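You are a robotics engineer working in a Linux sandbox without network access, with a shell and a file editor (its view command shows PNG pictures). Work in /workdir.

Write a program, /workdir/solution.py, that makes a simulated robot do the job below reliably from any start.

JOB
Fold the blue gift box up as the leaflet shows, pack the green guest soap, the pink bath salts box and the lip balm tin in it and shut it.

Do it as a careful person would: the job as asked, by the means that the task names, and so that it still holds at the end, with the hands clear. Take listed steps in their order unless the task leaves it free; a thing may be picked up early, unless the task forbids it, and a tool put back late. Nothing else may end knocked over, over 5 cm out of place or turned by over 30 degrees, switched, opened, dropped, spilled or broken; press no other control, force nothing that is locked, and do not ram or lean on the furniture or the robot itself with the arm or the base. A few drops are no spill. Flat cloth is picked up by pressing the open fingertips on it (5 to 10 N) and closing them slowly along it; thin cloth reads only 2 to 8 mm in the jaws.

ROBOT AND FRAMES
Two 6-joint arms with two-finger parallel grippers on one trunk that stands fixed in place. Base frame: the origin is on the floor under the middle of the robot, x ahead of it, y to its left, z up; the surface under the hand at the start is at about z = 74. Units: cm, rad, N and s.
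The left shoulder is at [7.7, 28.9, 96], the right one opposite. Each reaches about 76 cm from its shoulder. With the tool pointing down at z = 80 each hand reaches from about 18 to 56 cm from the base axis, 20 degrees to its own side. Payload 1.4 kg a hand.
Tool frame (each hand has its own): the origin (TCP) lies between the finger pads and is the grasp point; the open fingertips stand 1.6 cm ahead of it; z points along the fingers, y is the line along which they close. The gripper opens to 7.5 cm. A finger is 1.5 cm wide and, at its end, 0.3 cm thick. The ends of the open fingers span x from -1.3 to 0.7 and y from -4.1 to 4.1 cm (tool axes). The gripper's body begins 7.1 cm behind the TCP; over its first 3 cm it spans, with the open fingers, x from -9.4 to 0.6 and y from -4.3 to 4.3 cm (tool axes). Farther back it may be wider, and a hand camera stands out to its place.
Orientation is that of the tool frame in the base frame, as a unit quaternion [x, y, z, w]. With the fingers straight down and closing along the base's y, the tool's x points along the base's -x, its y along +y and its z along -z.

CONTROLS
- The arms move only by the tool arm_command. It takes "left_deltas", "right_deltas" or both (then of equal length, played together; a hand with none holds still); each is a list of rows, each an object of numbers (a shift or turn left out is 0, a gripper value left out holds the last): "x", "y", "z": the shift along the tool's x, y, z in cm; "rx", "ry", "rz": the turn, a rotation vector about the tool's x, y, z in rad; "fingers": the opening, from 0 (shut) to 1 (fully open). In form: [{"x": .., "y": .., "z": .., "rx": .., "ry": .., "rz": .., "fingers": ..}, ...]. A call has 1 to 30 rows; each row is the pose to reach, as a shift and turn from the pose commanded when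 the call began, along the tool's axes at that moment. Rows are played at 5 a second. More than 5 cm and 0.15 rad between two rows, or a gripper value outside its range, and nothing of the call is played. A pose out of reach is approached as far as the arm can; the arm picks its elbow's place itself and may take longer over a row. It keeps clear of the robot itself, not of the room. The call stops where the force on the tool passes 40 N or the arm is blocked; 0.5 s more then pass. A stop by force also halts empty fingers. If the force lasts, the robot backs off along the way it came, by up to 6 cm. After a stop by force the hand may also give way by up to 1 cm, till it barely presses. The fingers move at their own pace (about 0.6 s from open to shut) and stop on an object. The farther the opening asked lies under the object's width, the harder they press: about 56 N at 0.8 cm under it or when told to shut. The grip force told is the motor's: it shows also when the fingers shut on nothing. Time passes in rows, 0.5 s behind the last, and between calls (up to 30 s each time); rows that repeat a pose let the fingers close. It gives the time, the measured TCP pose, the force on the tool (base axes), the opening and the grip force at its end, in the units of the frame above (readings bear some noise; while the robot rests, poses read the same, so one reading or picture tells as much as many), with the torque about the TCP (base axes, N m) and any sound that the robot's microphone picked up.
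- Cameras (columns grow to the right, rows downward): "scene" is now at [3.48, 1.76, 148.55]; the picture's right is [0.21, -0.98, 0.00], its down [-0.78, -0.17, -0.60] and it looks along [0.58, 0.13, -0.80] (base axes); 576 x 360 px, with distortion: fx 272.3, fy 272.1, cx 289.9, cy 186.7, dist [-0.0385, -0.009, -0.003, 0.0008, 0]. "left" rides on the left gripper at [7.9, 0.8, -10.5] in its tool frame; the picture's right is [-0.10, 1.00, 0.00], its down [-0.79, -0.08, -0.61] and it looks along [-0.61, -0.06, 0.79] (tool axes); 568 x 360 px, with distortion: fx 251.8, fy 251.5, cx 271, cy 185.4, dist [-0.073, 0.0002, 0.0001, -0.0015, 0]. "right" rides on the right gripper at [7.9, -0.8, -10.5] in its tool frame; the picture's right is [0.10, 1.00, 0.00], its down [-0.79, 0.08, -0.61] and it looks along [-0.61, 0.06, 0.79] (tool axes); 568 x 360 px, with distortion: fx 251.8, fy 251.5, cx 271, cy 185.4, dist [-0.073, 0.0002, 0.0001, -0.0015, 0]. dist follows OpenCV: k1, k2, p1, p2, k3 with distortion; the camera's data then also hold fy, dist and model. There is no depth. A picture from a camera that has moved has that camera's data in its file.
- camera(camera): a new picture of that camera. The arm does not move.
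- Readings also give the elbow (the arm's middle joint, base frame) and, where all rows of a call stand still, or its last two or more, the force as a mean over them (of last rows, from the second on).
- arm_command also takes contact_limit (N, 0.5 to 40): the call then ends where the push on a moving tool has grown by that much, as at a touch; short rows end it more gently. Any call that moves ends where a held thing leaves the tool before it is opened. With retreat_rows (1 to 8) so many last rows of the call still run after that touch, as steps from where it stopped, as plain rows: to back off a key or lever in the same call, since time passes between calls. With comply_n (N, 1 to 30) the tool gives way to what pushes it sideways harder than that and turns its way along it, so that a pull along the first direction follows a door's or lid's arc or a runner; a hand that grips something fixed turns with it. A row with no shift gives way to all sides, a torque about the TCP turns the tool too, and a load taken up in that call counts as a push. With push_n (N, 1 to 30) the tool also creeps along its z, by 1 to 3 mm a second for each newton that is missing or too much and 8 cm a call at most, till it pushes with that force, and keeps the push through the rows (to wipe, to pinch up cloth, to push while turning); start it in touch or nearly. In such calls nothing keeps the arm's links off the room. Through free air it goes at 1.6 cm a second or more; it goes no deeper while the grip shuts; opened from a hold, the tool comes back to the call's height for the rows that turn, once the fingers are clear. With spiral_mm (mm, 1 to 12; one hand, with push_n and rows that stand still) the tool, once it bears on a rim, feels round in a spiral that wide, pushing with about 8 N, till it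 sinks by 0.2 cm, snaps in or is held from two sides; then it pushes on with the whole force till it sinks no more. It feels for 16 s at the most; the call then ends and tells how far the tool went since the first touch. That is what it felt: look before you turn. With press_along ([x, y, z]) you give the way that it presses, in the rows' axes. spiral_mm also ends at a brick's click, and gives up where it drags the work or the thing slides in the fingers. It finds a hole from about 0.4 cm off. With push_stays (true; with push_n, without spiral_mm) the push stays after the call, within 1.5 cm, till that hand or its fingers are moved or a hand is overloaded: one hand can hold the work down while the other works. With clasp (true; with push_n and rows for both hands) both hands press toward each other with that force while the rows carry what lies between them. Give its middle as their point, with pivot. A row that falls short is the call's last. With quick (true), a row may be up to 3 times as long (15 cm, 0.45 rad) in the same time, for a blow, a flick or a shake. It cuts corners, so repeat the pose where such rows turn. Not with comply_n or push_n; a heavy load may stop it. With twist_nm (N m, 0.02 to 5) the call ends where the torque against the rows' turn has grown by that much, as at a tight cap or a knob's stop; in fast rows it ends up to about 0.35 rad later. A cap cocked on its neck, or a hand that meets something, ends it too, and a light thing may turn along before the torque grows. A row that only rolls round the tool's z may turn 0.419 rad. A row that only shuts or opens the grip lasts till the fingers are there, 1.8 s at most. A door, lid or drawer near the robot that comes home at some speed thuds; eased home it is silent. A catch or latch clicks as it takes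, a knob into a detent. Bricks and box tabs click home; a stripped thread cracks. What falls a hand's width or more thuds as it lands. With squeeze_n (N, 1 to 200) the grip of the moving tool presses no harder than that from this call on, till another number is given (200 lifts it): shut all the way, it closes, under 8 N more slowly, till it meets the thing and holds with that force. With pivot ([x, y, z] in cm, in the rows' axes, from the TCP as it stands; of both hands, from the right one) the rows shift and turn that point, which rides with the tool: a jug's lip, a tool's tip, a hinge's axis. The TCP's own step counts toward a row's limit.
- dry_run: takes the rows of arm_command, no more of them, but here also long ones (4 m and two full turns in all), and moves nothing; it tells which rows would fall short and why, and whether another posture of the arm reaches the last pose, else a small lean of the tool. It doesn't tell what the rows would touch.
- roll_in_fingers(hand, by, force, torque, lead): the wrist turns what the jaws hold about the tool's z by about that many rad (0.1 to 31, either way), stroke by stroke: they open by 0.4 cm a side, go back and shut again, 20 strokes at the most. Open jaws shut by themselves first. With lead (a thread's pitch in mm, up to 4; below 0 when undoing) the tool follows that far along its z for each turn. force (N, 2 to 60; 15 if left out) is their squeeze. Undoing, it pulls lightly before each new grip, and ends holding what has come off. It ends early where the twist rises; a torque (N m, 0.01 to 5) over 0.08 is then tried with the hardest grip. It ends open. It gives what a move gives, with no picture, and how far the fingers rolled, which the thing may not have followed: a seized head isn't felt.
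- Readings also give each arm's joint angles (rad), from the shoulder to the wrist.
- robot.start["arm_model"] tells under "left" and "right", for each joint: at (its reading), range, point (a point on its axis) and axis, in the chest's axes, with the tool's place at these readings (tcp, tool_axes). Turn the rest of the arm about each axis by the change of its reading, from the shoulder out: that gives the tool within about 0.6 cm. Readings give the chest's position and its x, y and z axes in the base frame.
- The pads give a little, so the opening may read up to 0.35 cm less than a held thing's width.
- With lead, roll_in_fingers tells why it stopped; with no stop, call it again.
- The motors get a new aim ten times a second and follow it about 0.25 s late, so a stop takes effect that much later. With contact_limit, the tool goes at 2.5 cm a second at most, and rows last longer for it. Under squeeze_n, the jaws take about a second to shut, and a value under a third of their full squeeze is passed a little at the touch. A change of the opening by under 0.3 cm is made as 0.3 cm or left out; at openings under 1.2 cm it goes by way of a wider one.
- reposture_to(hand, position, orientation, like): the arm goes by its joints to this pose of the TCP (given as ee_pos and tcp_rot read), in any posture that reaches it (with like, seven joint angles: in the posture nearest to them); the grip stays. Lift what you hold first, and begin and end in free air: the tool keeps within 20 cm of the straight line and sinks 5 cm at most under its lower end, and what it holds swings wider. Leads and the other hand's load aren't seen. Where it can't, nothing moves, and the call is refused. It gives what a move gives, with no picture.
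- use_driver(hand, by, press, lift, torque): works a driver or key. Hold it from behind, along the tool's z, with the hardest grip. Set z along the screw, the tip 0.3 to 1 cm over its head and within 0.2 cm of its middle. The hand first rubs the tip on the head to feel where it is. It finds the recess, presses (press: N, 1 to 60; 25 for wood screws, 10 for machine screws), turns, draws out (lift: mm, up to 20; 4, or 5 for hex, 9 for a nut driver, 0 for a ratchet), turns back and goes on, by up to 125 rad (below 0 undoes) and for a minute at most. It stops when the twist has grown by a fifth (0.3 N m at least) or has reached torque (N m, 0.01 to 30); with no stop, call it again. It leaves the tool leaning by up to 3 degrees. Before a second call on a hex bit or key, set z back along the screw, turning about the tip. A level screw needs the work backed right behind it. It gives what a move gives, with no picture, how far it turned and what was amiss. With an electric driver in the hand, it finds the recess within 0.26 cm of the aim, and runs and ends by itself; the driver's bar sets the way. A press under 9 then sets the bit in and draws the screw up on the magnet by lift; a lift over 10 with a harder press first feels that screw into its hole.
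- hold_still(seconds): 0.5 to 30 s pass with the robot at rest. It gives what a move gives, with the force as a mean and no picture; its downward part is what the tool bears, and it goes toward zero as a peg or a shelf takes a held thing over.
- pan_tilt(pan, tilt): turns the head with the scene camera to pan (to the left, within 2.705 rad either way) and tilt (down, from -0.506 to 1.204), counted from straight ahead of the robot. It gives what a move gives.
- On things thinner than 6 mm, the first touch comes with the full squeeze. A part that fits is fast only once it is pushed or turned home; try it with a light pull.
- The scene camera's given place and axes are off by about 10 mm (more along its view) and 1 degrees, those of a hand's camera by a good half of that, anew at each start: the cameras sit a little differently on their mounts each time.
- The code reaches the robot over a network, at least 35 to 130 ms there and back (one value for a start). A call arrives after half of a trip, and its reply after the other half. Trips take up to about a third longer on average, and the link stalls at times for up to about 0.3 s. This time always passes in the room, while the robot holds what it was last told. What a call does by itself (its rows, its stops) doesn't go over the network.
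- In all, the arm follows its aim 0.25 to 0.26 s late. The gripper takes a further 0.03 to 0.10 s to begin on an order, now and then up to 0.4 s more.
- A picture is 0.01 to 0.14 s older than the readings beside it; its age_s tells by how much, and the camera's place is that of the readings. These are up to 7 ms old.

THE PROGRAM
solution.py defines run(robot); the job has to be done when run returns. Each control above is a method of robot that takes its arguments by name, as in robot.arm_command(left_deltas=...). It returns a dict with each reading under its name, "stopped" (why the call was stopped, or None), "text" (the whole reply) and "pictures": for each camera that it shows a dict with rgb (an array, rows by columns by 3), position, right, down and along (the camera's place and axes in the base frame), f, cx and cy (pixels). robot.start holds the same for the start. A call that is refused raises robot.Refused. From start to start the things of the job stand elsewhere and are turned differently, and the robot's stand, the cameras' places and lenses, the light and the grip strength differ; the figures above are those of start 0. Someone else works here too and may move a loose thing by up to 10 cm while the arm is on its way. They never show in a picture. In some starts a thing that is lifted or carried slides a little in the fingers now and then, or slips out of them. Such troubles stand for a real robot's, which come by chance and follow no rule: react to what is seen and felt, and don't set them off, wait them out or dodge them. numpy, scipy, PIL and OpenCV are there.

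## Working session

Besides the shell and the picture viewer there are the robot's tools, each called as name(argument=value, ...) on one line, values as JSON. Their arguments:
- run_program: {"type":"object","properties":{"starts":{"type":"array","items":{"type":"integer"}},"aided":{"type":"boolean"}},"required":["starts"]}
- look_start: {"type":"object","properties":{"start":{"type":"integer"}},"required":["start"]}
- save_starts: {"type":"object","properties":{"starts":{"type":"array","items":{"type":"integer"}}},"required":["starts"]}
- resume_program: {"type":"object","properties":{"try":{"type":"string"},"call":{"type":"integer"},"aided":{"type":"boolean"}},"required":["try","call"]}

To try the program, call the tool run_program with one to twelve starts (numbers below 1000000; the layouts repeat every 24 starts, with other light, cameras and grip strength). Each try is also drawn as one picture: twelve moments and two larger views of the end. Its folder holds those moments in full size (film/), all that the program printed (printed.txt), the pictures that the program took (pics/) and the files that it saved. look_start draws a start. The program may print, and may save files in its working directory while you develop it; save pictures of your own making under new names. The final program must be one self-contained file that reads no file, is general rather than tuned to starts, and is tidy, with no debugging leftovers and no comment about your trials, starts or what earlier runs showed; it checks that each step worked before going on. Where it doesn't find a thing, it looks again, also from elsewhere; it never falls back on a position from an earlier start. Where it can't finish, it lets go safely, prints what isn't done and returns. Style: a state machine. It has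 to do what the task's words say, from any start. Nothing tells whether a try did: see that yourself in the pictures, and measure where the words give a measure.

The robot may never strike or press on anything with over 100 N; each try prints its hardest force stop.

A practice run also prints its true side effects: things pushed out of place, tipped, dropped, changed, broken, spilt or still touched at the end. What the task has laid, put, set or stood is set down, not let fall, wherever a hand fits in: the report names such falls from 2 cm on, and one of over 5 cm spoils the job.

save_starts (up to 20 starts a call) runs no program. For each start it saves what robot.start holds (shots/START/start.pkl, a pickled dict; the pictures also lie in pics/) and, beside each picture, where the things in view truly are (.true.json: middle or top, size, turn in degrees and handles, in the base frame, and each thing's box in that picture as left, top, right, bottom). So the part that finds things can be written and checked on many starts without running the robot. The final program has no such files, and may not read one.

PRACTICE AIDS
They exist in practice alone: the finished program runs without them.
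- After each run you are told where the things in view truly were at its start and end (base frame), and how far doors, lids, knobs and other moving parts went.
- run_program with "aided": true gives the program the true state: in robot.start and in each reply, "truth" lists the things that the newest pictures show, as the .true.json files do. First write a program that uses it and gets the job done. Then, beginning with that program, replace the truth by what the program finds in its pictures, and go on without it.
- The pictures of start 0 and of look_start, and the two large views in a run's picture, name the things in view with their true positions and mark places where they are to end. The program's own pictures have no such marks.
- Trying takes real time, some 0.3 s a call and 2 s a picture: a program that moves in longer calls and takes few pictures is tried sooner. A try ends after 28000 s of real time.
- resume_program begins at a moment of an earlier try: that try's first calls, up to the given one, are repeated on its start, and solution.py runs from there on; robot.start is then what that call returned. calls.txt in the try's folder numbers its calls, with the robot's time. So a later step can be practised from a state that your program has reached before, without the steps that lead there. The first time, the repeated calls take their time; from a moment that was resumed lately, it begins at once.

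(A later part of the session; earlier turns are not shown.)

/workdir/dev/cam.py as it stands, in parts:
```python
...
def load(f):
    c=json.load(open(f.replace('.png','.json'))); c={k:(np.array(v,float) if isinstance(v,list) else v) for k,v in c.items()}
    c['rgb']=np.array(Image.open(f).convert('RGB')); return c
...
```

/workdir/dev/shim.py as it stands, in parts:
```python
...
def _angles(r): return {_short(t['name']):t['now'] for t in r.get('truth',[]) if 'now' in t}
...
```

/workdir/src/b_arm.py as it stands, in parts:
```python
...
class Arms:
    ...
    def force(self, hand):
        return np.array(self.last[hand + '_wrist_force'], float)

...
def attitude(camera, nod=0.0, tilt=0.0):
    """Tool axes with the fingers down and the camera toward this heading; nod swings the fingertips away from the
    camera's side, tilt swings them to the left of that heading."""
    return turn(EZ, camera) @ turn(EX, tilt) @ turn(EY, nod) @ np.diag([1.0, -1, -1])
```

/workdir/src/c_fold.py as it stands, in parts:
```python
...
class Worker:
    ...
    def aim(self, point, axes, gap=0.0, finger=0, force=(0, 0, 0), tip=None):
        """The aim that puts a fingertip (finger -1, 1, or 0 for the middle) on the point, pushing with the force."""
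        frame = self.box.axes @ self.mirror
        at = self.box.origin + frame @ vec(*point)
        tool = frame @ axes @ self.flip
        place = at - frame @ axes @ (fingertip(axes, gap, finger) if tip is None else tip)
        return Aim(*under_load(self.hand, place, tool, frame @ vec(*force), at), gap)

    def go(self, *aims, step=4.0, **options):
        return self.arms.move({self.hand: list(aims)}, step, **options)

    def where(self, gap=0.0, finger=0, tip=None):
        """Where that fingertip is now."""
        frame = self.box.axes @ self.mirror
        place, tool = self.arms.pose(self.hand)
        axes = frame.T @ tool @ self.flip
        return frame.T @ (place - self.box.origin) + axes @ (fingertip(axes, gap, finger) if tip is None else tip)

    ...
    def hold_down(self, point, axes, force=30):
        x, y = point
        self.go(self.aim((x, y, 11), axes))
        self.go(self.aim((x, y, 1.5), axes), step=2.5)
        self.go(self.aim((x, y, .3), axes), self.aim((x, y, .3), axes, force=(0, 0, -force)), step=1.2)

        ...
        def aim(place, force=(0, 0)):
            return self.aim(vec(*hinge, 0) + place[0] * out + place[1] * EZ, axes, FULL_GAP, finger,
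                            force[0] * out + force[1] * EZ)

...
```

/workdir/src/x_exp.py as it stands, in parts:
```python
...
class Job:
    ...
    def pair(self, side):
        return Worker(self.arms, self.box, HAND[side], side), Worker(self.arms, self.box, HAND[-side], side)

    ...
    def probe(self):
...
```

```bash
cd /workdir; cat src/a_head.py src/b_arm.py
```

```text
"""Fold the blue gift box, pack the three gifts in it and shut it.

Box frame: X to the right, Y toward the lid, z up from the table, origin in the middle of the box's floor.
Work on a side is written for the right side and mirrored for the left one (side = +1 or -1).
"""
from collections import namedtuple

import cv2
import numpy as np
from scipy.optimize import least_squares
from scipy.spatial.transform import Rotation

TABLE = 74.0
HAND = {1: 'right', -1: 'left'}
FULL_GAP = 7.5


class Failed(Exception):
    """A step did not work."""


def vec(*parts):
    return np.array(parts, float)


def unit(degrees):
    return vec(np.cos(np.radians(degrees)), np.sin(np.radians(degrees)))


def turn(axis, degrees):
    return Rotation.from_rotvec(np.radians(degrees) * np.asarray(axis, float)).as_matrix()


def wrap(degrees):
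    return (degrees + 180) % 360 - 180


EX, EY, EZ = np.eye(3)

# ---------------------------------------------------------------- arms

JOINT_LOW = vec(-2.583, -1.536, 0.45, -1.536, 0.035, -2.059)
JOINT_HIGH = vec(3.019, 2.059, 3.054, 1.536, 3.107, 2.059)
JOINT_STIFFNESS = vec(80, 80, 80, 10, 10, 10)
JOINT_DRAG = vec(3, 7, 5, 4, 4, 4) / 1000  # rad that friction keeps a joint behind its command
UPPER_ARM, FOREARM, FOREARM_RISE, WRIST, HAND_LENGTH, HAND_OFFSET = 26.4, 24.5, 6.0, 7.4, 16.63, 4.4


def joints_for(hand, place, axes):
    """Joint angles that put the TCP at this pose, or None if it is too far."""
    s = 1 if hand == 'left' else -1
    wrist = place - HAND_LENGTH * axes[:, 2] - HAND_OFFSET * axes[:, 0] - vec(6, 30 * s, 96)
    swing = np.arctan2(wrist[1], wrist[0])
    local = turn(EZ, -np.degrees(swing)) @ axes
    yaw, pitch = np.arcsin(np.clip(local[1, 2], -1, 1)), np.arctan2(-local[2, 2], local[0, 2])
    out, up = np.hypot(*wrist[:2]) - 2 - WRIST * np.cos(pitch), wrist[2] + WRIST * np.sin(pitch)
    span, lower = np.hypot(out, up), np.hypot(FOREARM, FOREARM_RISE)
    if span > UPPER_ARM + lower:
        return None
    first = np.arctan2(up, out) + np.arccos(min(1, (UPPER_ARM ** 2 + span ** 2 - lower ** 2) / (2 * UPPER_ARM * span)))
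    second = np.arctan2(up - UPPER_ARM * np.sin(first), out - UPPER_ARM * np.cos(first))
    second -= np.arctan2(FOREARM_RISE, FOREARM)
    rest = (turn(EY, np.degrees(pitch)) @ turn(EZ, np.degrees(yaw))).T @ local
    roll = np.arctan2(rest[2, 1], rest[1, 1])
    return vec(-s * swing, np.pi / 2 - first, first - second, pitch + second, np.pi / 2 + s * yaw, -s * roll)


def arm_shape(hand, q):
    """The TCP's place and axes at these joint angles, and each joint's place and axis."""
    s = 1 if hand == 'left' else -1
    plane, root = turn(EZ, np.degrees(-s * q[0])), vec(6, 30 * s, 96)
    first, second = np.pi / 2 - q[1], np.pi / 2 - q[1] - q[2]
    pitch = q[3] - second

    def along(slope):
        return plane @ vec(np.cos(slope), 0, np.sin(slope))

    shoulder = root + 2 * along(0)
    elbow = shoulder + UPPER_ARM * along(first)
    knuckle = elbow + FOREARM * along(second) + FOREARM_RISE * along(second + np.pi / 2)
    wrist = knuckle + WRIST * along(-pitch)
    pitched = plane @ turn(EY, np.degrees(pitch))
    yawed = pitched @ turn(EZ, np.degrees(s * (q[4] - np.pi / 2)))
    axes = yawed @ turn(EX, np.degrees(-s * q[5])) @ turn(EY, 90)
    place = wrist + HAND_LENGTH * axes[:, 2] + HAND_OFFSET * axes[:, 0]
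    spins = [-s * EZ, plane[:, 1], plane[:, 1], plane[:, 1], s * pitched[:, 2], -s * yawed[:, 0]]
    return place, axes, np.array([root, shoulder, elbow, knuckle, wrist, wrist]), np.array(spins)


def joint_room(hand, place, axes):
    """How far (rad) the nearest joint is from its end at this pose; below 0 it is out of reach."""
    q = joints_for(hand, place, axes)
    return -9.0 if q is None else min((q - JOINT_LOW).min(), (JOINT_HIGH - q).min())


def under_load(hand, place, axes, force, at):
    """The pose to command so that the soft arm rests at this pose while its point `at` pushes with `force`."""
    q = joints_for(hand, place, axes)
    if q is None or not np.any(force):
        return place, axes
    _, _, points, spins = arm_shape(hand, q)
    torque = np.cross(spins, (at - points) / 100) @ force
    return arm_shape(hand, q + torque / JOINT_STIFFNESS)[:2]


Aim = namedtuple('Aim', 'place axes gap')


class Arms:
    """Moves both arms by poses in the base frame and keeps track of what was last commanded."""

    def __init__(self, robot):
        self.robot, self.last = robot, robot.start
        self.aim = {hand: Aim(*self.pose(hand), self.gap(hand)) for hand in HAND.values()}
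        self.sent = dict(self.aim)
        self.lead = {hand: np.zeros(6) for hand in HAND.values()}

    def pose(self, hand):
        return np.array(self.last[hand + '_ee_pos'], float), Rotation.from_quat(self.last[hand + '_tcp_rot']).as_matrix()

    def gap(self, hand):
        return float(self.last[hand + '_finger_gap'])

    def force(self, hand):
        return np.array(self.last[hand + '_wrist_force'], float)

    def steps(self, hand, aims, step):
        """The aims with so many poses between them that no row is longer than step."""
        rows, before = [], self.aim[hand]
        for aim in aims:
            spin = Rotation.from_matrix(before.axes.T @ aim.axes).as_rotvec()
            count = int(max(np.linalg.norm(aim.place - before.place) / step, np.linalg.norm(spin) / min(.125, step / 12))) + 1
            for part in np.arange(1, count + 1) / count:
                rows.append(Aim(before.place + part * (aim.place - before.place),
                                before.axes @ Rotation.from_rotvec(part * spin).as_matrix(),
                                before.gap + part * (aim.gap - before.gap)))
            before = aim
        return rows

    def move(self, paths, step=4.0, **options):
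        """Plays {hand: [aims]}; tells whether the moves ran to their end."""
        rows = {hand: self.steps(hand, aims, step) for hand, aims in paths.items()}
        count = max(map(len, rows.values()))
        for first in range(0, count, 30):
            deltas = {}
            for hand, aims in rows.items():
                part = [self.ahead(hand, aims[min(i, len(aims) - 1)]) for i in range(first, min(count, first + 30))]
                deltas[hand + '_deltas'] = [self.row(self.sent[hand], aim) for aim in part]
                self.sent[hand] = part[-1]
            self.last = self.robot.arm_command(**deltas, **options)
            short = [hand for hand in HAND.values()
                     if self.last['stopped'] or any(key.startswith(hand + ' hand out of reach') for key in self.last)]
            for hand in short:
                self.aim[hand] = self.sent[hand] = Aim(*self.pose(hand), self.aim[hand].gap)
            if short:
                return False
        return True

    def ahead(self, hand, aim):
        """Takes the aim as the next one and gives the pose to send: each joint a little ahead, against its friction."""
        before, q = joints_for(hand, *self.aim[hand][:2]), joints_for(hand, *aim[:2])
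        self.aim[hand] = aim
        if before is None or q is None:
            return aim
        self.lead[hand] = np.clip(self.lead[hand] + 1.5 * (q - before), -JOINT_DRAG, JOINT_DRAG)
        return Aim(*arm_shape(hand, q + self.lead[hand])[:2], aim.gap)

    @staticmethod
    def row(start, aim):
        shift = start.axes.T @ (aim.place - start.place)
        spin = Rotation.from_matrix(start.axes.T @ aim.axes).as_rotvec()
        values = (*shift, *spin, np.clip(aim.gap / FULL_GAP, 0, 1))
        return dict(zip(('x', 'y', 'z', 'rx', 'ry', 'rz', 'fingers'), map(float, values)))


def attitude(camera, nod=0.0, tilt=0.0):
    """Tool axes with the fingers down and the camera toward this heading; nod swings the fingertips away from the
    camera's side, tilt swings them to the left of that heading."""
    return turn(EZ, camera) @ turn(EX, tilt) @ turn(EY, nod) @ np.diag([1.0, -1, -1])
```

```bash
cd /workdir; cat src/c_fold.py src/x_exp.py; cat b.py dev/shim.py dev/runner.py
```

```text
# ---------------------------------------------------------------- working on the card

CREASE = 0.024  # N cm that one cm of a crease takes per degree that it is bent from where it rests


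class Worker:
    """One hand at work in the box's frame, mirrored for the left side."""

    def __init__(self, arms, box, hand, side):
        self.arms, self.box, self.hand = arms, box, hand
        self.mirror = np.diag([side, 1.0, 1.0])
        self.flip = np.diag([1.0, side, 1.0])

    def aim(self, point, axes, gap=0.0, finger=0, force=(0, 0, 0), tip=None):
        """The aim that puts a fingertip (finger -1, 1, or 0 for the middle) on the point, pushing with the force."""
        frame = self.box.axes @ self.mirror
        at = self.box.origin + frame @ vec(*point)
        tool = frame @ axes @ self.flip
        place = at - frame @ axes @ (fingertip(axes, gap, finger) if tip is None else tip)
        return Aim(*under_load(self.hand, place, tool, frame @ vec(*force), at), gap)

    def go(self, *aims, step=4.0, **options):
        return self.arms.move({self.hand: list(aims)}, step, **options)

    def where(self, gap=0.0, finger=0, tip=None):
        """Where that fingertip is now."""
        frame = self.box.axes @ self.mirror
        place, tool = self.arms.pose(self.hand)
        axes = frame.T @ tool @ self.flip
        return frame.T @ (place - self.box.origin) + axes @ (fingertip(axes, gap, finger) if tip is None else tip)

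    def rise(self, height, gap=None):
        """Straight up till the TCP is that far over the table."""
        now = self.arms.aim[self.hand]
        place, axes = self.arms.pose(self.hand)
        gap = now.gap if gap is None else gap
        self.go(Aim(place + .5 * EZ, axes, now.gap), Aim(vec(*place[:2], max(place[2] + .5, TABLE + height)), axes, gap))

    def hold_down(self, point, axes, force=30):
        x, y = point
        self.go(self.aim((x, y, 11), axes))
        self.go(self.aim((x, y, 1.5), axes), step=2.5)
        self.go(self.aim((x, y, .3), axes), self.aim((x, y, .3), axes, force=(0, 0, -force)), step=1.2)

    def lift_edge(self, hinge, outward, length, axes, top, push=5.0):
        """Presses a finger pad against a flat panel's edge and carries the edge up on its arc."""
        out = vec(*outward, 0)
        finger = 1 if axes[:, 1] @ out > 0 else -1

        def aim(place, force=(0, 0)):
            return self.aim(vec(*hinge, 0) + place[0] * out + place[1] * EZ, axes, FULL_GAP, finger,
                            force[0] * out + force[1] * EZ)

        def place():
            at = self.where(FULL_GAP, finger) - vec(*hinge, 0)
            return vec(at @ out, at[2])

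        self.go(aim((length + 1.1, 10)))
        self.go(aim((length + 1.1, 1.2)), step=3)
        self.go(aim((length + 1.1, .1), (0, -4)), step=.6)
        floor = place()[1]
        self.go(aim((length + 1.1, floor), (0, -2)), aim((length, floor), (-5, -2)), aim((length, floor), (-2, -5)),
                aim((length, floor), (-push, -3)), step=.6)
        edge = place()
        pivot = edge - vec(length, 0)
        note('edge', floor, edge - (length, 0))
        angle = led = 0
        for _ in range(3):
            arc = np.arange(led, led + top - angle + 8, 3)
            self.go(*(aim(pivot + length * unit(a), -push * unit(.8 * a) + unit(a + 90)) for a in arc), step=.7)
            reach, led = place() - pivot, arc[-1]
            angle = np.degrees(np.arctan2(reach[1], reach[0]))
            note('carried', np.linalg.norm(reach) - length, angle)
            if angle > top - 4:
                break
        clear = [pivot + (length + 1.5) * unit(a) for a in (angle, 30)]
        self.go(aim(pivot + length * unit(angle)), *map(aim, clear), step=1.5)
        return pivot

    def sweep(self, centre, zero, quarter, radius, axes, start, top, crease, back=70, behind=.3, first_radius=None):
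        """Pushes a panel round its hinge with the shut fingers, from the direction zero toward quarter and beyond."""
        def aim(angle, loaded):
            c, s = unit(angle)
            along, across = c * zero + s * quarter, c * quarter - s * zero
            force = CREASE * crease * min(max(angle, 0), 12 + .38 * angle) / radius if loaded else 0
            far = np.interp(angle, (start, 50), (first_radius or radius, radius))
            return self.aim(centre + far * along - behind * across, axes, force=force * across)

        self.go(*(aim(a, True) for a in np.linspace(start, top, int(top - start) // 8 + 1)), step=1)
        at = self.where() - centre
        note('swept', np.degrees(np.arctan2(at @ quarter, at @ zero)) % 360, np.hypot(at @ quarter, at @ zero))
        self.go(*(aim(a, False) for a in np.linspace(top, back, 7)), step=1.5)

    def fold_over(self, hinge, outward, length, axes, top, crease, radius=4.2, back=70):
        """Slides the shut fingers under a raised edge and folds the panel over."""
        out, centre = vec(*outward, 0), vec(*hinge, .15)
        self.go(self.aim(centre + (length + 1.5) * out + 4 * EZ, axes))
        self.go(self.aim(centre + (length + 1.5) * out + .3 * EZ, axes), self.aim(centre + (length - .8) * out + .3 * EZ, axes),
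                step=.8)
        self.sweep(centre, out, EZ, radius, axes, 8, top, crease, back, first_radius=length - 1)


def fingertip(axes, gap, finger):
    """Tool coordinates of the end of a finger's pad; of a nodding hand, its lower corner."""
    return vec(np.clip(-4 * axes[2, 0], -.5, .5), finger * gap / 2, 1.6)


class Box:
    pass


class Job:
    def __init__(self, robot):
        self.robot, self.arms, self.box = robot, Arms(robot), Box()

    def pair(self, side):
        return Worker(self.arms, self.box, HAND[side], side), Worker(self.arms, self.box, HAND[-side], side)

    def park(self, *hands):
        for hand in hands:
            Worker(self.arms, self.box, hand, 1).rise(14)
        self.arms.move({h: [Aim(vec(24, 40 if h == 'left' else -34, 98), attitude(180), 0)] for h in hands})

    def look(self):
        self.park('left', 'right')
        self.robot.pan_tilt(pan=0.2, tilt=1.1)
        self.box.origin, self.box.axes = true_box(self.robot.camera(camera='scene'))
        note('look')

    def front_wall(self):
        work, help_ = self.pair(1)
        help_.hold_down((-.5, 4), attitude(-90, 0, 30))
        work.lift_edge((3, -5.9), (0, -1), 6.25, attitude(0, 10, 15), 40)
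        work.fold_over((6.5, -5.9), (0, -1), 6.25, attitude(0, 25, 20), 164, 19, 4.6, back=75)
        work.rise(11)
        note('front')

    def prepare(self, side):
        work, help_ = self.pair(side)
        if side < 0:
            help_.hold_down((-2, 3.5), attitude(-90, 20, 30))
        # front ear
        axes = attitude(0, 25, 0)
        work.go(work.aim((14, -8.6, 11), axes), work.aim((14, -8.6, 3), axes))
        work.sweep(vec(9.5, -5.9, 3), EX, EY, 4.2, axes, -20, 152, 6, back=60, behind=.7)
        work.rise(11)
        note('front ear')
        work.lift_edge((9.5, 8.4), (1, 0), 5.5, attitude(-90, 20, -15), 40)
        work.fold_over((9.5, 8.4), (1, 0), 5.5, attitude(-90, 20, -20), 165, 6)
        work.rise(11)
        note('back ear')
        work.lift_edge((16.5, 0), (1, 0), 6.4, attitude(-90, 10, -15), 58)
        work.fold_over((16.5, 0), (1, 0), 6.4, attitude(-90, 10, -20), 170, 7, back=80)
        work.rise(11)
        note('inner')

    def right(self):
        self.prepare(1)

    STAGES = ['look', 'front_wall', 'right', 'look']

    def probe(self):
        work, help_ = self.pair(1)
        hx = attitude(-90, 0, 35)
        help_.hold_down((0, 4.5), hx)
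        for X, gap, tilt, nod, N in ((4,7.5,8,20,7),(8,7.5,8,20,6),(4,7.5,25,0,7)):
            axes = attitude(0, nod, tilt); f = -1 if axes[1, 1] > 0 else 1
            a = lambda y, z, fy=0, fz=0: work.aim((X, y - (.3 if gap == 0 else 0), z), axes, gap, f, (0, fy, fz))
            work.go(a(-13.3, 3), step=2); work.go(a(-13.3, 1), a(-13.3, .1, 0, -4), a(-12, 0, 4, -2), a(-12, 0, 2, -6), a(-12, 0, N, -5), step=.6)
            work.go(a(-12, 0, N, -1), step=.3)
            w0 = work.where(gap, f); out = []; print(X, tilt, nod, w0)
            for z in np.arange(.3, 2.5, .2):
                work.go(a(-12 + z * z / 12.5, z, N, 1 + z * .3), step=.3); w = work.where(gap, f) - w0; an = _angles(self.arms.last).get('front'); F = self.arms.force('right')
                print(f"  {z:.1f} {w} a{an} slip {w[2]-6.25*np.sin(np.radians(an)):.2f} F{F}", [t['tilt'] for t in self.arms.last['truth'] if t['name']=='blue gift box'], _angles(self.arms.last).get('Rfe'))
                if abs(z - 1.1) < .01: self.robot.camera(camera='right')
                if w[1] > 1.5: break
            work.go(a(-12, 2), a(-13.3, 2.5), a(-13.3, 3), step=1)
            if an > 15: break
#!/usr/bin/env python3
# build: b.py [run stage_index] [stages=a,b,c]
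import sys,glob,pickle
a=[x for x in sys.argv[1:] if '=' not in x]; kw=dict(x.split('=') for x in sys.argv[1:] if '=' in x)
res=None
if a:
    run=sorted(glob.glob(f'/workdir/runs/{int(a[0]):03d}_*'))[0]; res=pickle.load(open(run+'/log.pkl','rb'))[1][int(a[1])]
    print('resume',run.split('/')[-1],'call',pickle.loads(res)[1])
fs=sorted(glob.glob('/workdir/src/*.py'))
s=''.join(open(f).read() for f in fs)+open('/workdir/dev/shim.py').read()+f"RESUME={res!r}\nSTAGES={kw['stages'].split(',') if 'stages' in kw else None!r}\n"+open('/workdir/dev/runner.py').read()
open('/workdir/solution.py','w').write(s)
# ---- development only
import pickle as _pk
np.set_printoptions(precision=2, suppress=True, linewidth=200)
_D = dict(calls=0, log=[], arms=None, marks={})
def _short(n):
    n=n.replace('blue gift box ','').replace('right ','R').replace('left ','L')
    for a,b in(('front ear','fe'),('back ear','be'),('outer wall','out'),('wall top','top'),('inner wall','in'),('lid wing','wing'),('front wall','front'),('back wall','back'),('tuck flap','tuck')): n=n.replace(a,b)
    return n
def _angles(r): return {_short(t['name']):t['now'] for t in r.get('truth',[]) if 'now' in t}
def note(*a):
    r=_D.get('last',{}); now=_angles(r); old=_D.setdefault('seen',{})
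    ch={k:round(v) for k,v in now.items() if abs(v-old.get(k,0))>2}; old.update({k:now[k] for k in ch})
    b=[(*t['centre'][:2],t['yaw'],t['tilt']) for t in r.get('truth',[]) if t['name']=='blue gift box']
    mv=b if b!=_D.get('b') else ''; _D['b']=b
    print(_D['calls'],*[round(float(x),2) if isinstance(x,(float,np.floating)) else x for x in a],' '.join(f'{k}={v}' for k,v in ch.items()),mv)
class Spy:
    def __init__(s,r): s._r=r; s.start=r.start; s.Refused=r.Refused; _D['last']=r.start; s._keys=set(r.start)
    def __getattr__(s,n):
        def f(**k):
            r=getattr(s._r,n)(**k); _D['calls']+=1; _D['last']=r
            for key in r:
                if key not in s._keys and 'mean force' not in key and 'joints allow' not in key and key not in('truth','taken','stops so far') and not key.startswith('stopped in'): print(_D['calls'],'  !!',key[:40],str(r[key])[:110])
            if r.get('stopped'): print(_D['calls'],'  STOP',r['stopped'][:200])
            _D['log'].append((_D['calls'],n,{h:tuple(a) for h,a in _D['arms'].aim.items()} if _D['arms'] else None,{k:v for k,v in r.items() if k not in('pictures','text')}))
            return r
        return f
def _save(): _pk.dump((_D['log'],_D['marks']),open('log.pkl','wb'))
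def true_box(r):
    t=[t for t in r['truth'] if t['name']=='blue gift box'][0]
    return vec(t['centre'][0],t['centre'][1],TABLE),turn(EZ,t['yaw'])


def run(robot):
    robot = Spy(robot); job = Job(robot); _D['arms'] = job.arms
    first = 0
    if RESUME:
        first, _D['calls'], aims, state = _pk.loads(RESUME)
        job.arms.aim = {h: Aim(*a[0]) for h, a in aims.items()}; job.arms.sent = {h: Aim(*a[1]) for h, a in aims.items()}
        job.box.__dict__.update(state.pop('box')); job.__dict__.update(state)
    try:
        for i, name in list(enumerate(STAGES or job.STAGES))[first:]:
            state = {k: v for k, v in job.__dict__.items() if isinstance(v, (int, float, str, list, dict, set, np.ndarray))}; state['box'] = dict(job.box.__dict__)
            _D['marks'][i] = _pk.dumps((i, _D['calls'], {h: (tuple(a), tuple(job.arms.sent[h])) for h, a in job.arms.aim.items()}, state))
            print('##', i, name, 'call', _D['calls'])
            getattr(job, name)()
    finally:
        _save()
```

View /workdir/start0/pics/000_scene.png

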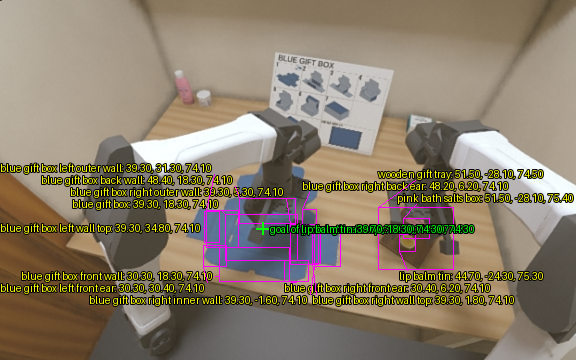

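```bash
cd /workdir; cat dev/geo.py dev/fake.py dev/tr.py dev/cam.py m.py; ls runs/023_start9 runs/023_start9/pics shots/9 shots/9/pics; python3 -c "
import json;d=json.load(open('shots/9/pics/000_scene.true.json'))
for t in (d if isinstance(d,list) else d['things']): print(t)
" | cut -c1-420
```

```text
"""Offline geometry: convex parts of the hands, panels of the box, distances, drawing."""
import sys; sys.path.insert(0,'/workdir/dev')
from lib1 import *
from scipy.spatial import ConvexHull
def cbox(x,y,z): return np.array([[a,b,c] for a in x for b in y for c in z],float)
def cyl(a,b,r,n=10):
    a,b=np.array(a,float),np.array(b,float); d=(b-a)/np.linalg.norm(b-a); u=np.cross(d,[.3,.5,.8]); u/=np.linalg.norm(u); v=np.cross(d,u)
    return np.array([p+r*(np.cos(t)*u+np.sin(t)*v) for p in(a,b) for t in np.arange(n)*2*np.pi/n])
def hand_parts(h,gap):
    g=gap/2; P={}
    for s in(1,-1):
        P['tip%d'%s]=np.r_[cbox((-.55,.6),(s*g,s*(g+.3)),(1.6,)),cbox((-2.4,.6),(s*g,s*(g+.65)),(-.4,))]
        P['fin%d'%s]=np.r_[cbox((-2.4,.6),(s*g,s*(g+.65)),(-.4,)),cbox((-6.6,.6),(s*g,s*(g+2.0)),(-4.6,)),[[-1.5,s*(g+2.9),-4.8]]]
        P['root%d'%s]=np.r_[cbox((-6.6,.6),(s*g,s*(g+2.0)),(-4.6,)),cbox((-9.2,.6),(s*g,s*(g+1.6)),(-6.4,-7.1)),[[-1.5,s*(g+2.9),-4.8]]]
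    P['body']=cbox((-9.4,.6),(-4.3,4.3),(-7.1,-9.3))
    P['motor']=cyl((-4.4,0,-9.3),(-4.4,0,-19.5),3.0)
    c=.8 if h=='left' else -.8
    P['boom']=cyl((-2,0,-12),(8,c,-12),.6,4)
    P['cam']=cbox((7.2,10),(c-1.3,c+1.3),(-10.3,-13.2))
    return P
def arm_parts(h,p,R,gap):
    P={k:v@R.T+p for k,v in hand_parts(h,gap).items()}
    q=ik(h,p,R)
    if q is not None:
        _,_,J,A=fk(h,q)
        P['j6']=cyl(J[4]+A[4]*(3 if h=='left' else -3),J[4]+A[4]*(8.5 if h=='left' else -8.5),3.0)
        P['j5']=cyl(J[3]-A[3]*3.8,J[3]+A[3]*3.8,3.2)
        P['fore']=cyl(J[2]+(0,0,3),J[3],3.3); P['upper']=cyl(J[1],J[2],3.8)
    return P
def mirror(P): return [(-x,y) for x,y in P][::-1]
def flipy(P): return [(x,-y) for x,y in P][::-1]
EAR=[(9.5,-12.0),(12.6,-11.7),(15.0,-10.3),(15.0,-6.3),(9.5,-6.15)]
WING=[(8.68,12.5),(10.5,13.3),(12.3,14.9),(14.05,17.5),(14.05,21.2),(8.68,23.1)]
rect=lambda a,b,c,d:[(a,c),(b,c),(b,d),(a,d)]
PAN={'base':(None,None,None,rect(-9.83,9.83,-5.9,5.9)),
 'front':('base',(0,-5.9),(-1,0),rect(-9.5,9.5,-12.15,-5.9)),'back':('base',(0,5.9),(1,0),rect(-9.5,9.5,5.9,12.19)),
 'lid':('back',(0,12.19),(1,0),rect(-8.68,8.68,12.19,23.68)),
 'tuck':('lid',(0,23.68),(1,0),[(-8.2,23.68),(8.2,23.68),(8.2,27.6),(7.6,28.9),(6.4,29.4),(-6.4,29.4),(-7.6,28.9),(-8.2,27.6)])}
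for n,s in(('R',1),('L',-1)):
    f=(lambda P:P) if s>0 else mirror
    PAN[n+'fe']=('front',(9.5*s,0),(0,-s),f(EAR)); PAN[n+'be']=('back',(9.5*s,0),(0,-s),f(flipy(EAR)))
    PAN[n+'out']=('base',(9.83*s,0),(0,-s),f(rect(9.83,16.13,-6,6))); PAN[n+'top']=(n+'out',(16.13*s,0),(0,-s),f(rect(16.13,16.79,-5.7,5.7)))
    PAN[n+'in']=(n+'top',(16.79*s,0),(0,-s),f([(16.79,-5.6),(22.9,-5.3),(22.9,5.3),(16.79,5.6)])); PAN[n+'wing']=('lid',(8.68*s,0),(0,-s),f(WING))
def panels(ang,c=V(0,0,0),RB=np.eye(3)):
    T={};out={}
    for k,(par,piv,ax,poly) in PAN.items():
        if par is None: T[k]=(RB,c)
        else:
            R=Rot.from_rotvec(np.radians(ang.get(k,0))*V(*ax,0)).as_matrix(); o=V(*piv,.15); Rp,tp=T[par]; T[k]=(Rp@R,tp+Rp@(o-R@o))
        out[k]=np.array([[x,y,z] for z in(0,.3) for x,y in poly])@T[k][0].T+T[k][1]
    return out
def dist(A,B):
    """distance between convex sets (Gilbert); 0 when they meet"""
    v=A[0]-B[0]
    for i in range(200):
        w=A[np.argmin(A@v)]-B[np.argmax(B@v)]; n=np.linalg.norm(v)
        if n<.02: return 0.
        if n-w@v/n<.02: break
        d=w-v; v=v+d*np.clip(-v@d/(d@d),0,1)
    return max(0.,float(w@v/n))
def nearest(P,Q,skip=lambda a,b:False,far=6):
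    best=(far,None,None); S=lambda X:{k:(v.mean(0),np.linalg.norm(v-v.mean(0),axis=1).max()) for k,v in X.items()}; sp,sq=S(P),S(Q)
    for a in P:
        for b in Q:
            if skip(a,b) or np.linalg.norm(sp[a][0]-sq[b][0])-sp[a][1]-sq[b][1]>best[0]: continue
            d=dist(P[a],Q[b])
            if d<best[0]: best=(round(d,1),a,b)
    return best
def wire(im,parts,pr,col):
    for v in parts.values():
        H=ConvexHull(v); u=pr(v)
        for i,(t,nb) in enumerate(zip(H.simplices,H.neighbors)):
            for k in range(3):
                if H.equations[i,:3]@H.equations[nb[k],:3]<.98:
                    a,b=t[(k+1)%3],t[(k+2)%3]; cv2.line(im,tuple(np.clip(u[a]*16,-1e6,1e6).astype(int)),tuple(np.clip(u[b]*16,-1e6,1e6).astype(int)),col,1,cv2.LINE_AA,4)
"""Dry run of solution.py with an ideal robot: joint room and hand-hand clearance.  fake.py x y [stages]"""
import sys; sys.path.insert(0,'/workdir/dev'); sys.path.insert(0,'/workdir')
import os; os.chdir('/tmp')
import numpy as np, geo, solution as S
from scipy.spatial.transform import Rotation as Rot
x,y=map(float,sys.argv[1:3]); S.RESUME=None
if len(sys.argv)>3: S.STAGES=sys.argv[3].split(',')
nominal={}
ul=S.under_load
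def under(h,p,R,F,at):
    o=ul(h,p,R,F,at); nominal[tuple(np.round(o[0],3))]=(p,R); return o
S.under_load=under; S.JOINT_DRAG*=0
class R:
    Refused=RuntimeError
    def __init__(s):
        s.c={'left':(np.array([31.,11,95]),geo.DOWN),'right':(np.array([35.,-18,95]),geo.DOWN)}; s.g={'left':7.5,'right':7.5}; s.start=s.rep(); s.n=0
    def nom(s,h): return nominal.get(tuple(np.round(s.c[h][0],3)),s.c[h])
    def rep(s):
        r={'stopped':None,'truth':[{'name':'blue gift box','centre':[x,y,74],'yaw':-90,'tilt':0}]}
        for h in s.c: p,A=s.nom(h); r.update({h+'_ee_pos':p,h+'_tcp_rot':Rot.from_matrix(A).as_quat(),h+'_finger_gap':s.g[h],h+'_wrist_force':[0,0,0]})
        return r
    def arm_command(s,**k):
        s.n+=1; c0=dict(s.c); worst=(9,); near=(9,)
        n=max(len(k.get(h+'_deltas',[])) for h in c0)
        for i in range(n):
            for h in c0:
                if h+'_deltas' not in k: continue
                r=k[h+'_deltas'][i]; p,A=c0[h]; s.c[h]=(p+A@[r['x'],r['y'],r['z']],A@Rot.from_rotvec([r['rx'],r['ry'],r['rz']]).as_matrix()); s.g[h]=r['fingers']*7.5
                m=S.joint_room(h,*s.c[h])
                if m<worst[0]: worst=(round(m,2),h,S.joints_for(h,*s.c[h]))
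            if i%4==0 or i==n-1:
                for f in (s.nom,s.c.get):
                    d=geo.nearest(geo.arm_parts('left',*f('left'),s.g['left']),geo.arm_parts('right',*f('right'),s.g['right']),far=2.5)
                    if d[0]<near[0]: near=d
        if worst[0]<.12: print('   call',S._D['calls']+1,'joint',*worst)
        if near[0]<2.5: print('   call',S._D['calls']+1,'hands',*near)
        return s.rep()
    def __getattr__(s,n): return lambda **k:s.rep()
S.note=lambda *a:print(S._D['calls'],a[0],end='; ')
S.run(R())
#!/usr/bin/env python3
# tr.py run a b : per call: tips in true box frame, forces, angles
import sys,glob,pickle; sys.path.insert(0,'/workdir/dev')
import numpy as np, geo
from scipy.spatial.transform import Rotation as Rot
run=sorted(glob.glob(f'/workdir/runs/{int(sys.argv[1]):03d}_*'))[0]; L,_=pickle.load(open(run+'/log.pkl','rb'))
a,b=int(sys.argv[2]),int(sys.argv[3]); hands=sys.argv[4:] or ['left','right']
def short(n):
    n=n.replace('blue gift box ','').replace('right ','R').replace('left ','L')
    for a,b in(('front ear','fe'),('back ear','be'),('outer wall','out'),('wall top','top'),('inner wall','in'),('lid wing','wing'),('front wall','front'),('back wall','back'),('tuck flap','tuck')): n=n.replace(a,b)
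    return n
ang={};c=None
for n,name,aim,r in L:
    ch={}
    for t in r.get('truth',[]):
        if t['name']=='blue gift box': c=np.array([*t['centre'][:2],74.]); RB=geo.Rz(t['yaw']); bx=(*t['centre'][:2],t['yaw'],t['tilt'])
        if 'now' in t:
            if abs(t['now']-ang.get(short(t['name']),0))>.5: ch[short(t['name'])]=t['now']
            ang[short(t['name'])]=t['now']
    if not a<=n<=b or c is None or 'left_ee_pos' not in r: continue
    s=f'{n} '
    for h in hands:
        p=np.array(r[h+'_ee_pos']); R=Rot.from_quat(r[h+'_tcp_rot']).as_matrix(); g=r[h+'_finger_gap']
        s+=f"{h[0]} {np.round(RB.T@(p+R@[0,0,1.6]-c),2)} g{g} F{np.round(RB.T@r[h+'_wrist_force'],0)} "
        P={k:v for k,v in geo.hand_parts(h,g).items()}; P={k:v@R.T+p for k,v in P.items() if not k.startswith('tip')}
        d=geo.nearest(P,geo.panels(ang,c,RB),far=.5)
        if d[1]: s+=str(d)
    print(s,bx,ch or '')
import numpy as np, json, cv2
from PIL import Image
def load(f):
    c=json.load(open(f.replace('.png','.json'))); c={k:(np.array(v,float) if isinstance(v,list) else v) for k,v in c.items()}
    c['rgb']=np.array(Image.open(f).convert('RGB')); return c
def proj(c,P):
    Q=(np.asarray(P,float)-c['position'])@np.array([c['right'],c['down'],c['along']]).T
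    z=np.maximum(Q[...,2],1e-3); x=Q[...,0]/z; y=Q[...,1]/z; k1,k2,p1,p2,k3=c['dist']; r=np.minimum(x*x+y*y,2.5); s=1+k1*r+k2*r*r+k3*r**3
    return np.stack([c['f']*(x*s+2*p1*x*y+p2*(r+2*x*x))+c['cx'],c['fy']*(y*s+p1*(r+2*y*y)+2*p2*x*y)+c['cy']],-1)
def rect(c,org,yaw,xr,yr,s,z=74.3):
    X,Y=np.meshgrid(np.arange(xr[0],xr[1],1/s),np.arange(yr[1],yr[0],-1/s)); a=np.radians(yaw)
    P=np.stack([org[0]+X*np.cos(a)-Y*np.sin(a),org[1]+X*np.sin(a)+Y*np.cos(a),0*X+z],-1)
    u=proj(c,P).astype(np.float32); return cv2.remap(c['rgb'],u[...,0],u[...,1],cv2.INTER_CUBIC)
#!/usr/bin/env python3
# montage: m.py run cols scale names...  (names: numbers or 'all'); hand pictures are turned upright
import sys,glob,os
from PIL import Image,ImageDraw
run=sorted(glob.glob(f'/workdir/runs/{int(sys.argv[1]):03d}_*'))[0]; cols=int(sys.argv[2]); sc=float(sys.argv[3])
fs=[f for f in sorted(glob.glob(run+'/pics/*.png')) if not os.path.basename(f).startswith('000')]
a=sys.argv[4:]
crop=None
for x in a:
    if x.startswith('crop='): crop=tuple(map(int,x[5:].split(',')))
a=[x for x in a if not x.startswith('crop=')]
if a and a[0] in('scene','left','right'): fs=[f for f in fs if a[0] in os.path.basename(f)]; a=a[1:]
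if a and ':' in a[0]: fs=eval('fs['+a[0]+']')
elif a: fs=[fs[int(x)] for x in a]
w,h=(576,360) if not crop else (crop[2]-crop[0],crop[3]-crop[1])
w,h=int(w*sc),int(h*sc)
M=Image.new('RGB',(w*cols,h*((len(fs)+cols-1)//cols)))
for i,f in enumerate(fs):
    im=Image.open(f).convert('RGB')
    if 'scene' not in f: im=im.rotate(180)
    if crop: im=im.crop(crop)
    im=im.resize((int(im.width*sc),int(im.height*sc)),Image.BICUBIC); ImageDraw.Draw(im).text((3,3),os.path.basename(f)[:-4],fill='red')
    M.paste(im,(w*(i%cols),h*(i//cols)))
M.save('/tmp/m.png'); print(len(fs),M.size)
runs/023_start9:
calls.txt
film
film.png
log.pkl
pics
printed.txt
solution.py

runs/023_start9/pics:
006_scene.json
006_scene.png
022_right.json
022_right.png
037_right.json
037_right.png

shots/9:
pics
start.pkl

shots/9/pics:
000_left.json
000_left.png
000_left.true.json
000_right.json
000_right.png
000_right.true.json
000_scene.json
000_scene.png
000_scene.true.json
{'name': 'blue gift box', 'centre': [39.8, 12.2, 74.1], 'size': [19.6, 11.8, 0.3], 'yaw': -88.0, 'tilt': 0, 'foot_top_z': [74.0, 74.3], 'box': [172, 172, 250, 227]}
{'name': 'green guest soap', 'centre': [39.4, -25.8, 75.4], 'size': [7.0, 4.5, 2.0], 'yaw': 126.0, 'tilt': 0, 'foot_top_z': [74.4, 76.4], 'box': [332, 158, 359, 185]}
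{'name': 'blue gift box inside', 'top': [40.2, 12.2, 74.3], 'size': [15.2, 9.1], 'yaw': -88.0}
{'name': 'pink bath salts box', 'centre': [45.7, -21.2, 75.4], 'size': [7.5, 4.0, 2.0], 'yaw': 126.0, 'tilt': 0, 'foot_top_z': [74.4, 76.4], 'box': [311, 142, 338, 170]}
{'name': 'lip balm tin', 'centre': [51.9, -16.6, 75.3], 'size': [4.3, 4.3, 1.9], 'yaw': 126.0, 'tilt': 0, 'foot_top_z': [74.4, 76.3], 'box': [296, 135, 306, 149]}
{'name': 'blue gift box front wall', 'centre': [30.8, 11.8, 74.1], 'moves': 'turns', 'axis': [-0.04, 1.0, 0.0], 'pivot': [33.9, 12.0, 74.1], 'now': 0.0, 'shut_open': [90.0, 0.0], 'box': [176, 210, 254, 250]}
{'name': 'blue gift box right inner wall', 'centre': [40.6, -7.7, 74.1], 'handles': [[40.7, -10.0, 74.1]], 'moves': 'turns', 'axis': [-1.0, -0.04, 0.0], 'pivot': [40.5, -4.6, 74.1], 'now': 0.0, 'shut_open': [90.0, 0.0], 'box': [266, 163, 297, 202]}
{'name': 'wooden gift tray', 'centre': [45.7, -21.2, 74.5], 'size': [13.0, 25.0, 1.1], 'yaw': 126.0, 'tilt': 0, 'foot_top_z': [74.0, 75.1], 'box': [277, 123, 372, 198]}
{'name': 'blue gift box right front ear', 'centre': [31.4, -0.3, 74.1], 'handles': [[31.9, -2.3, 74.1]], 'moves': 'turns', 'axis': [-1.0, -0.04, 0.0], 'pivot': [31.1, 2.3, 74.1], 'now': -0.0, 'shut_open': [90.0, 0.0], 'box': [249, 206, 273, 231]}
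{'name': 'blue gift box left front ear', 'centre': [30.4, 23.9, 74.1], 'handles': [[30.7, 26.0, 74.1]], 'moves': 'turns', 'axis': [1.0, 0.04, 0.0], 'pivot': [30.3, 21.3, 74.1], 'now': -0.0, 'shut_open': [90.0, 0.0], 'box': [156, 228, 179, 251]}
{'name': 'blue gift box right wall top', 'centre': [40.5, -4.3, 74.1], 'moves': 'turns', 'axis': [-1.0, -0.04, 0.0], 'pivot': [40.5, -3.9, 74.1], 'now': 0.0, 'shut_open': [90.0, 0.0], 'box': [264, 168, 275, 203]}
{'name': 'blue gift box right outer wall', 'centre': [40.3, -0.8, 74.1], 'moves': 'turns', 'axis': [-1.0, -0.04, 0.0], 'pivot': [40.2, 2.4, 74.1], 'now': -0.0, 'shut_open': [90.0, 0.0], 'box': [242, 167, 274, 209]}
{'name': 'blue gift box left outer wall', 'centre': [39.2, 25.2, 74.1], 'moves': 'turns', 'axis': [1.0, 0.04, 0.0], 'pivot': [39.4, 22.0, 74.1], 'now': -0.0, 'shut_open': [90.0, 0.0], 'box': [149, 190, 175, 233]}
{'name': 'blue gift box back wall', 'centre': [48.8, 12.6, 74.1], 'moves': 'turns', 'axis': [0.04, -1.0, 0.0], 'pivot': [45.7, 12.5, 74.1], 'now': -0.0, 'shut_open': [90.0, 0.0], 'box': [173, 154, 241, 187]}
{'name': 'blue gift box left wall top', 'centre': [39.1, 28.7, 74.1], 'moves': 'turns', 'axis': [1.0, 0.04, 0.0], 'pivot': [39.1, 28.3, 74.1], 'now': 0.0, 'shut_open': [90.0, 0.0], 'box': [146, 194, 151, 232]}
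{'name': 'blue gift box right back ear', 'centre': [49.2, 0.5, 74.1], 'handles': [[48.9, -1.6, 74.1]], 'moves': 'turns', 'axis': [-1.0, -0.04, 0.0], 'pivot': [49.3, 3.1, 74.1], 'now': 0.0, 'shut_open': [90.0, 0.0], 'box': [237, 153, 259, 171]}
```

```bash
cd /workdir; ls pics runs runs/001*/pics runs/002*/pics | head -80; cat runs/023_start9/printed.txt | head -50
```

```text
pics:

runs:
002_start1
004_start6
005_start9
006_start9
007_start9
008_start9
009_start9
010_start9
011_start9
012_start9
013_start9
014_start9
015_start9
016_start9
017_start3
017_start33
018_start9
019_start9
020_start9
021_start9
022_start9
023_start9

runs/002_start1/pics:
000_left.json
000_left.png
000_right.json
000_right.png
000_scene.json
000_scene.png
## 1 probe call 5
4 8 20 [  4.14 -11.45   0.13]
  0.3 [-0.03  0.04  0.17] a1.3 slip 0.02 F[-6.8 -0.7 -1.2] [0] 0.0
  0.5 [-0.01  0.02  0.35] a3.4 slip -0.02 F[-5.9  0.4 -1.2] [0] 0.0
  0.7 [-0.01  0.06  0.49] a4.6 slip -0.01 F[-6.2 -0.2 -0.7] [0] 0.0
  0.9 [0.02 0.08 0.67] a6.2 slip -0.01 F[-6.4 -0.4 -0.8] [0] 0.0
  1.1 [-0.01  0.1   0.83] a7.8 slip -0.02 F[-6.6 -0.4 -2.2] [0] 0.0
  1.3 [0.02 0.11 0.93] a8.6 slip -0.01 F[-5.  -0.2 -3. ] [0] 0.0
  1.5 [-0.99  3.87  2.49] a-0.0 slip 2.49 F[ 0.5  0.  -0.6] [0] 0.0
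8 8 20 [  8.24 -11.5    0.06]
  0.3 [-0.01  0.01  0.17] a1.7 slip -0.02 F[-4.5 -2.  -1.4] [0] 0.0
  0.5 [-0.    0.02  0.34] a3.3 slip -0.02 F[-5.1 -1.6 -1.5] [0] 0.0
  0.7 [-0.01  0.02  0.54] a4.9 slip 0.01 F[-4.3 -1.2 -1.5] [0] 0.0
  0.9 [-0.    0.07  0.76] a6.8 slip 0.02 F[-4.3 -0.4 -1.5] [0] 0.0
  1.1 [0.   0.09 0.9 ] a8.0 slip 0.03 F[-5.6  0.3 -1.9] [0] 0.0
  1.3 [-1.07  2.95  2.03] a-0.0 slip 2.03 F[ 0.4  0.7 -1.1] [0] 0.0
4 25 0 [  4.   -11.38   0.3 ]
  0.3 [0.09 1.59 0.65] a0.6 slip 0.58 F[-0.1  0.  -0.9] [0] 0.0ls: cannot access 'runs/001*/pics': No such file or directory
```

View /workdir/runs/023_start9/pics/006_scene.png

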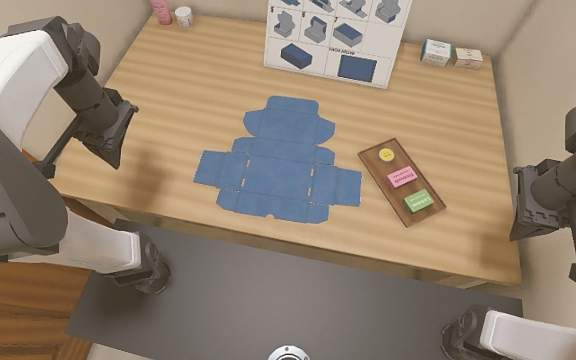

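```bash
cd /workdir; python3 - <<'E'
s=open('src/x_exp.py').read()
i=s.index('    def probe(self):')
s=s[:i]+'''    def probe(self):
        work, help_ = self.pair(1)
        hx = attitude(-90, 0, 35)
        help_.hold_down((-3, -2), hx)
        for X, gap, tilt, nod, N in ((5,7.5,8,20,7),(5,7.5,0,10,5),(5,7.5,15,10,9)):
            axes = attitude(0, nod, tilt); f = -1 if axes[1, 1] > 0 else 1
            a = lambda y, z, fy=0, fz=0: work.aim((X, y - (.3 if gap == 0 else 0), z), axes, gap, f, (0, fy, fz))
            work.go(a(-13.3, 9));work.go(a(-13.3, 3), step=2); work.go(a(-13.3, 1), a(-13.3, .1, 0, -4), a(-12, 0, 4, -2), a(-12, 0, 2, -6), a(-12, 0, N, -5), step=.6)
            work.go(a(-12, 0, N, -1), step=.3)
            w0 = work.where(gap, f); out = []; print(X, tilt, nod, w0)
            for z in np.arange(.3, 3.5, .2):
                work.go(a(-12 + z * z / 12.5, z, N, 1 + z * .3), step=.3); w = work.where(gap, f) - w0; an = _angles(self.arms.last).get('front'); F = self.arms.force('right')
                print(f"  {z:.1f} {w} a{an} slip {w[2]-6.25*np.sin(np.radians(an)):.2f} F{F}", [(t['tilt'],t['foot_top_z']) for t in self.arms.last['truth'] if t['name']=='blue gift box'], _angles(self.arms.last).get('Rfe'))
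                if w[1] > 1.5: break
            work.go(a(-12, 3), a(-13.3, 3.5), a(-13.3, 4), step=1)
            if an > 15: break
'''
open('src/x_exp.py','w').write(s)
E
./b.py 18 1 stages=look,probe; python3 dev/fake.py 39.8 12.2 look,probe 2>&1 | grep -E "call|Error" | head
```

```text
resume 018_start9 call 5
## 0 look call 0
5 look; ## 1 probe call 5
AttributeError: 'NoneType' object has no attribute 'radians'
Traceback (most recent call last):
TypeError: loop of ufunc does not support argument 0 of type NoneType which has no callable radians method
```

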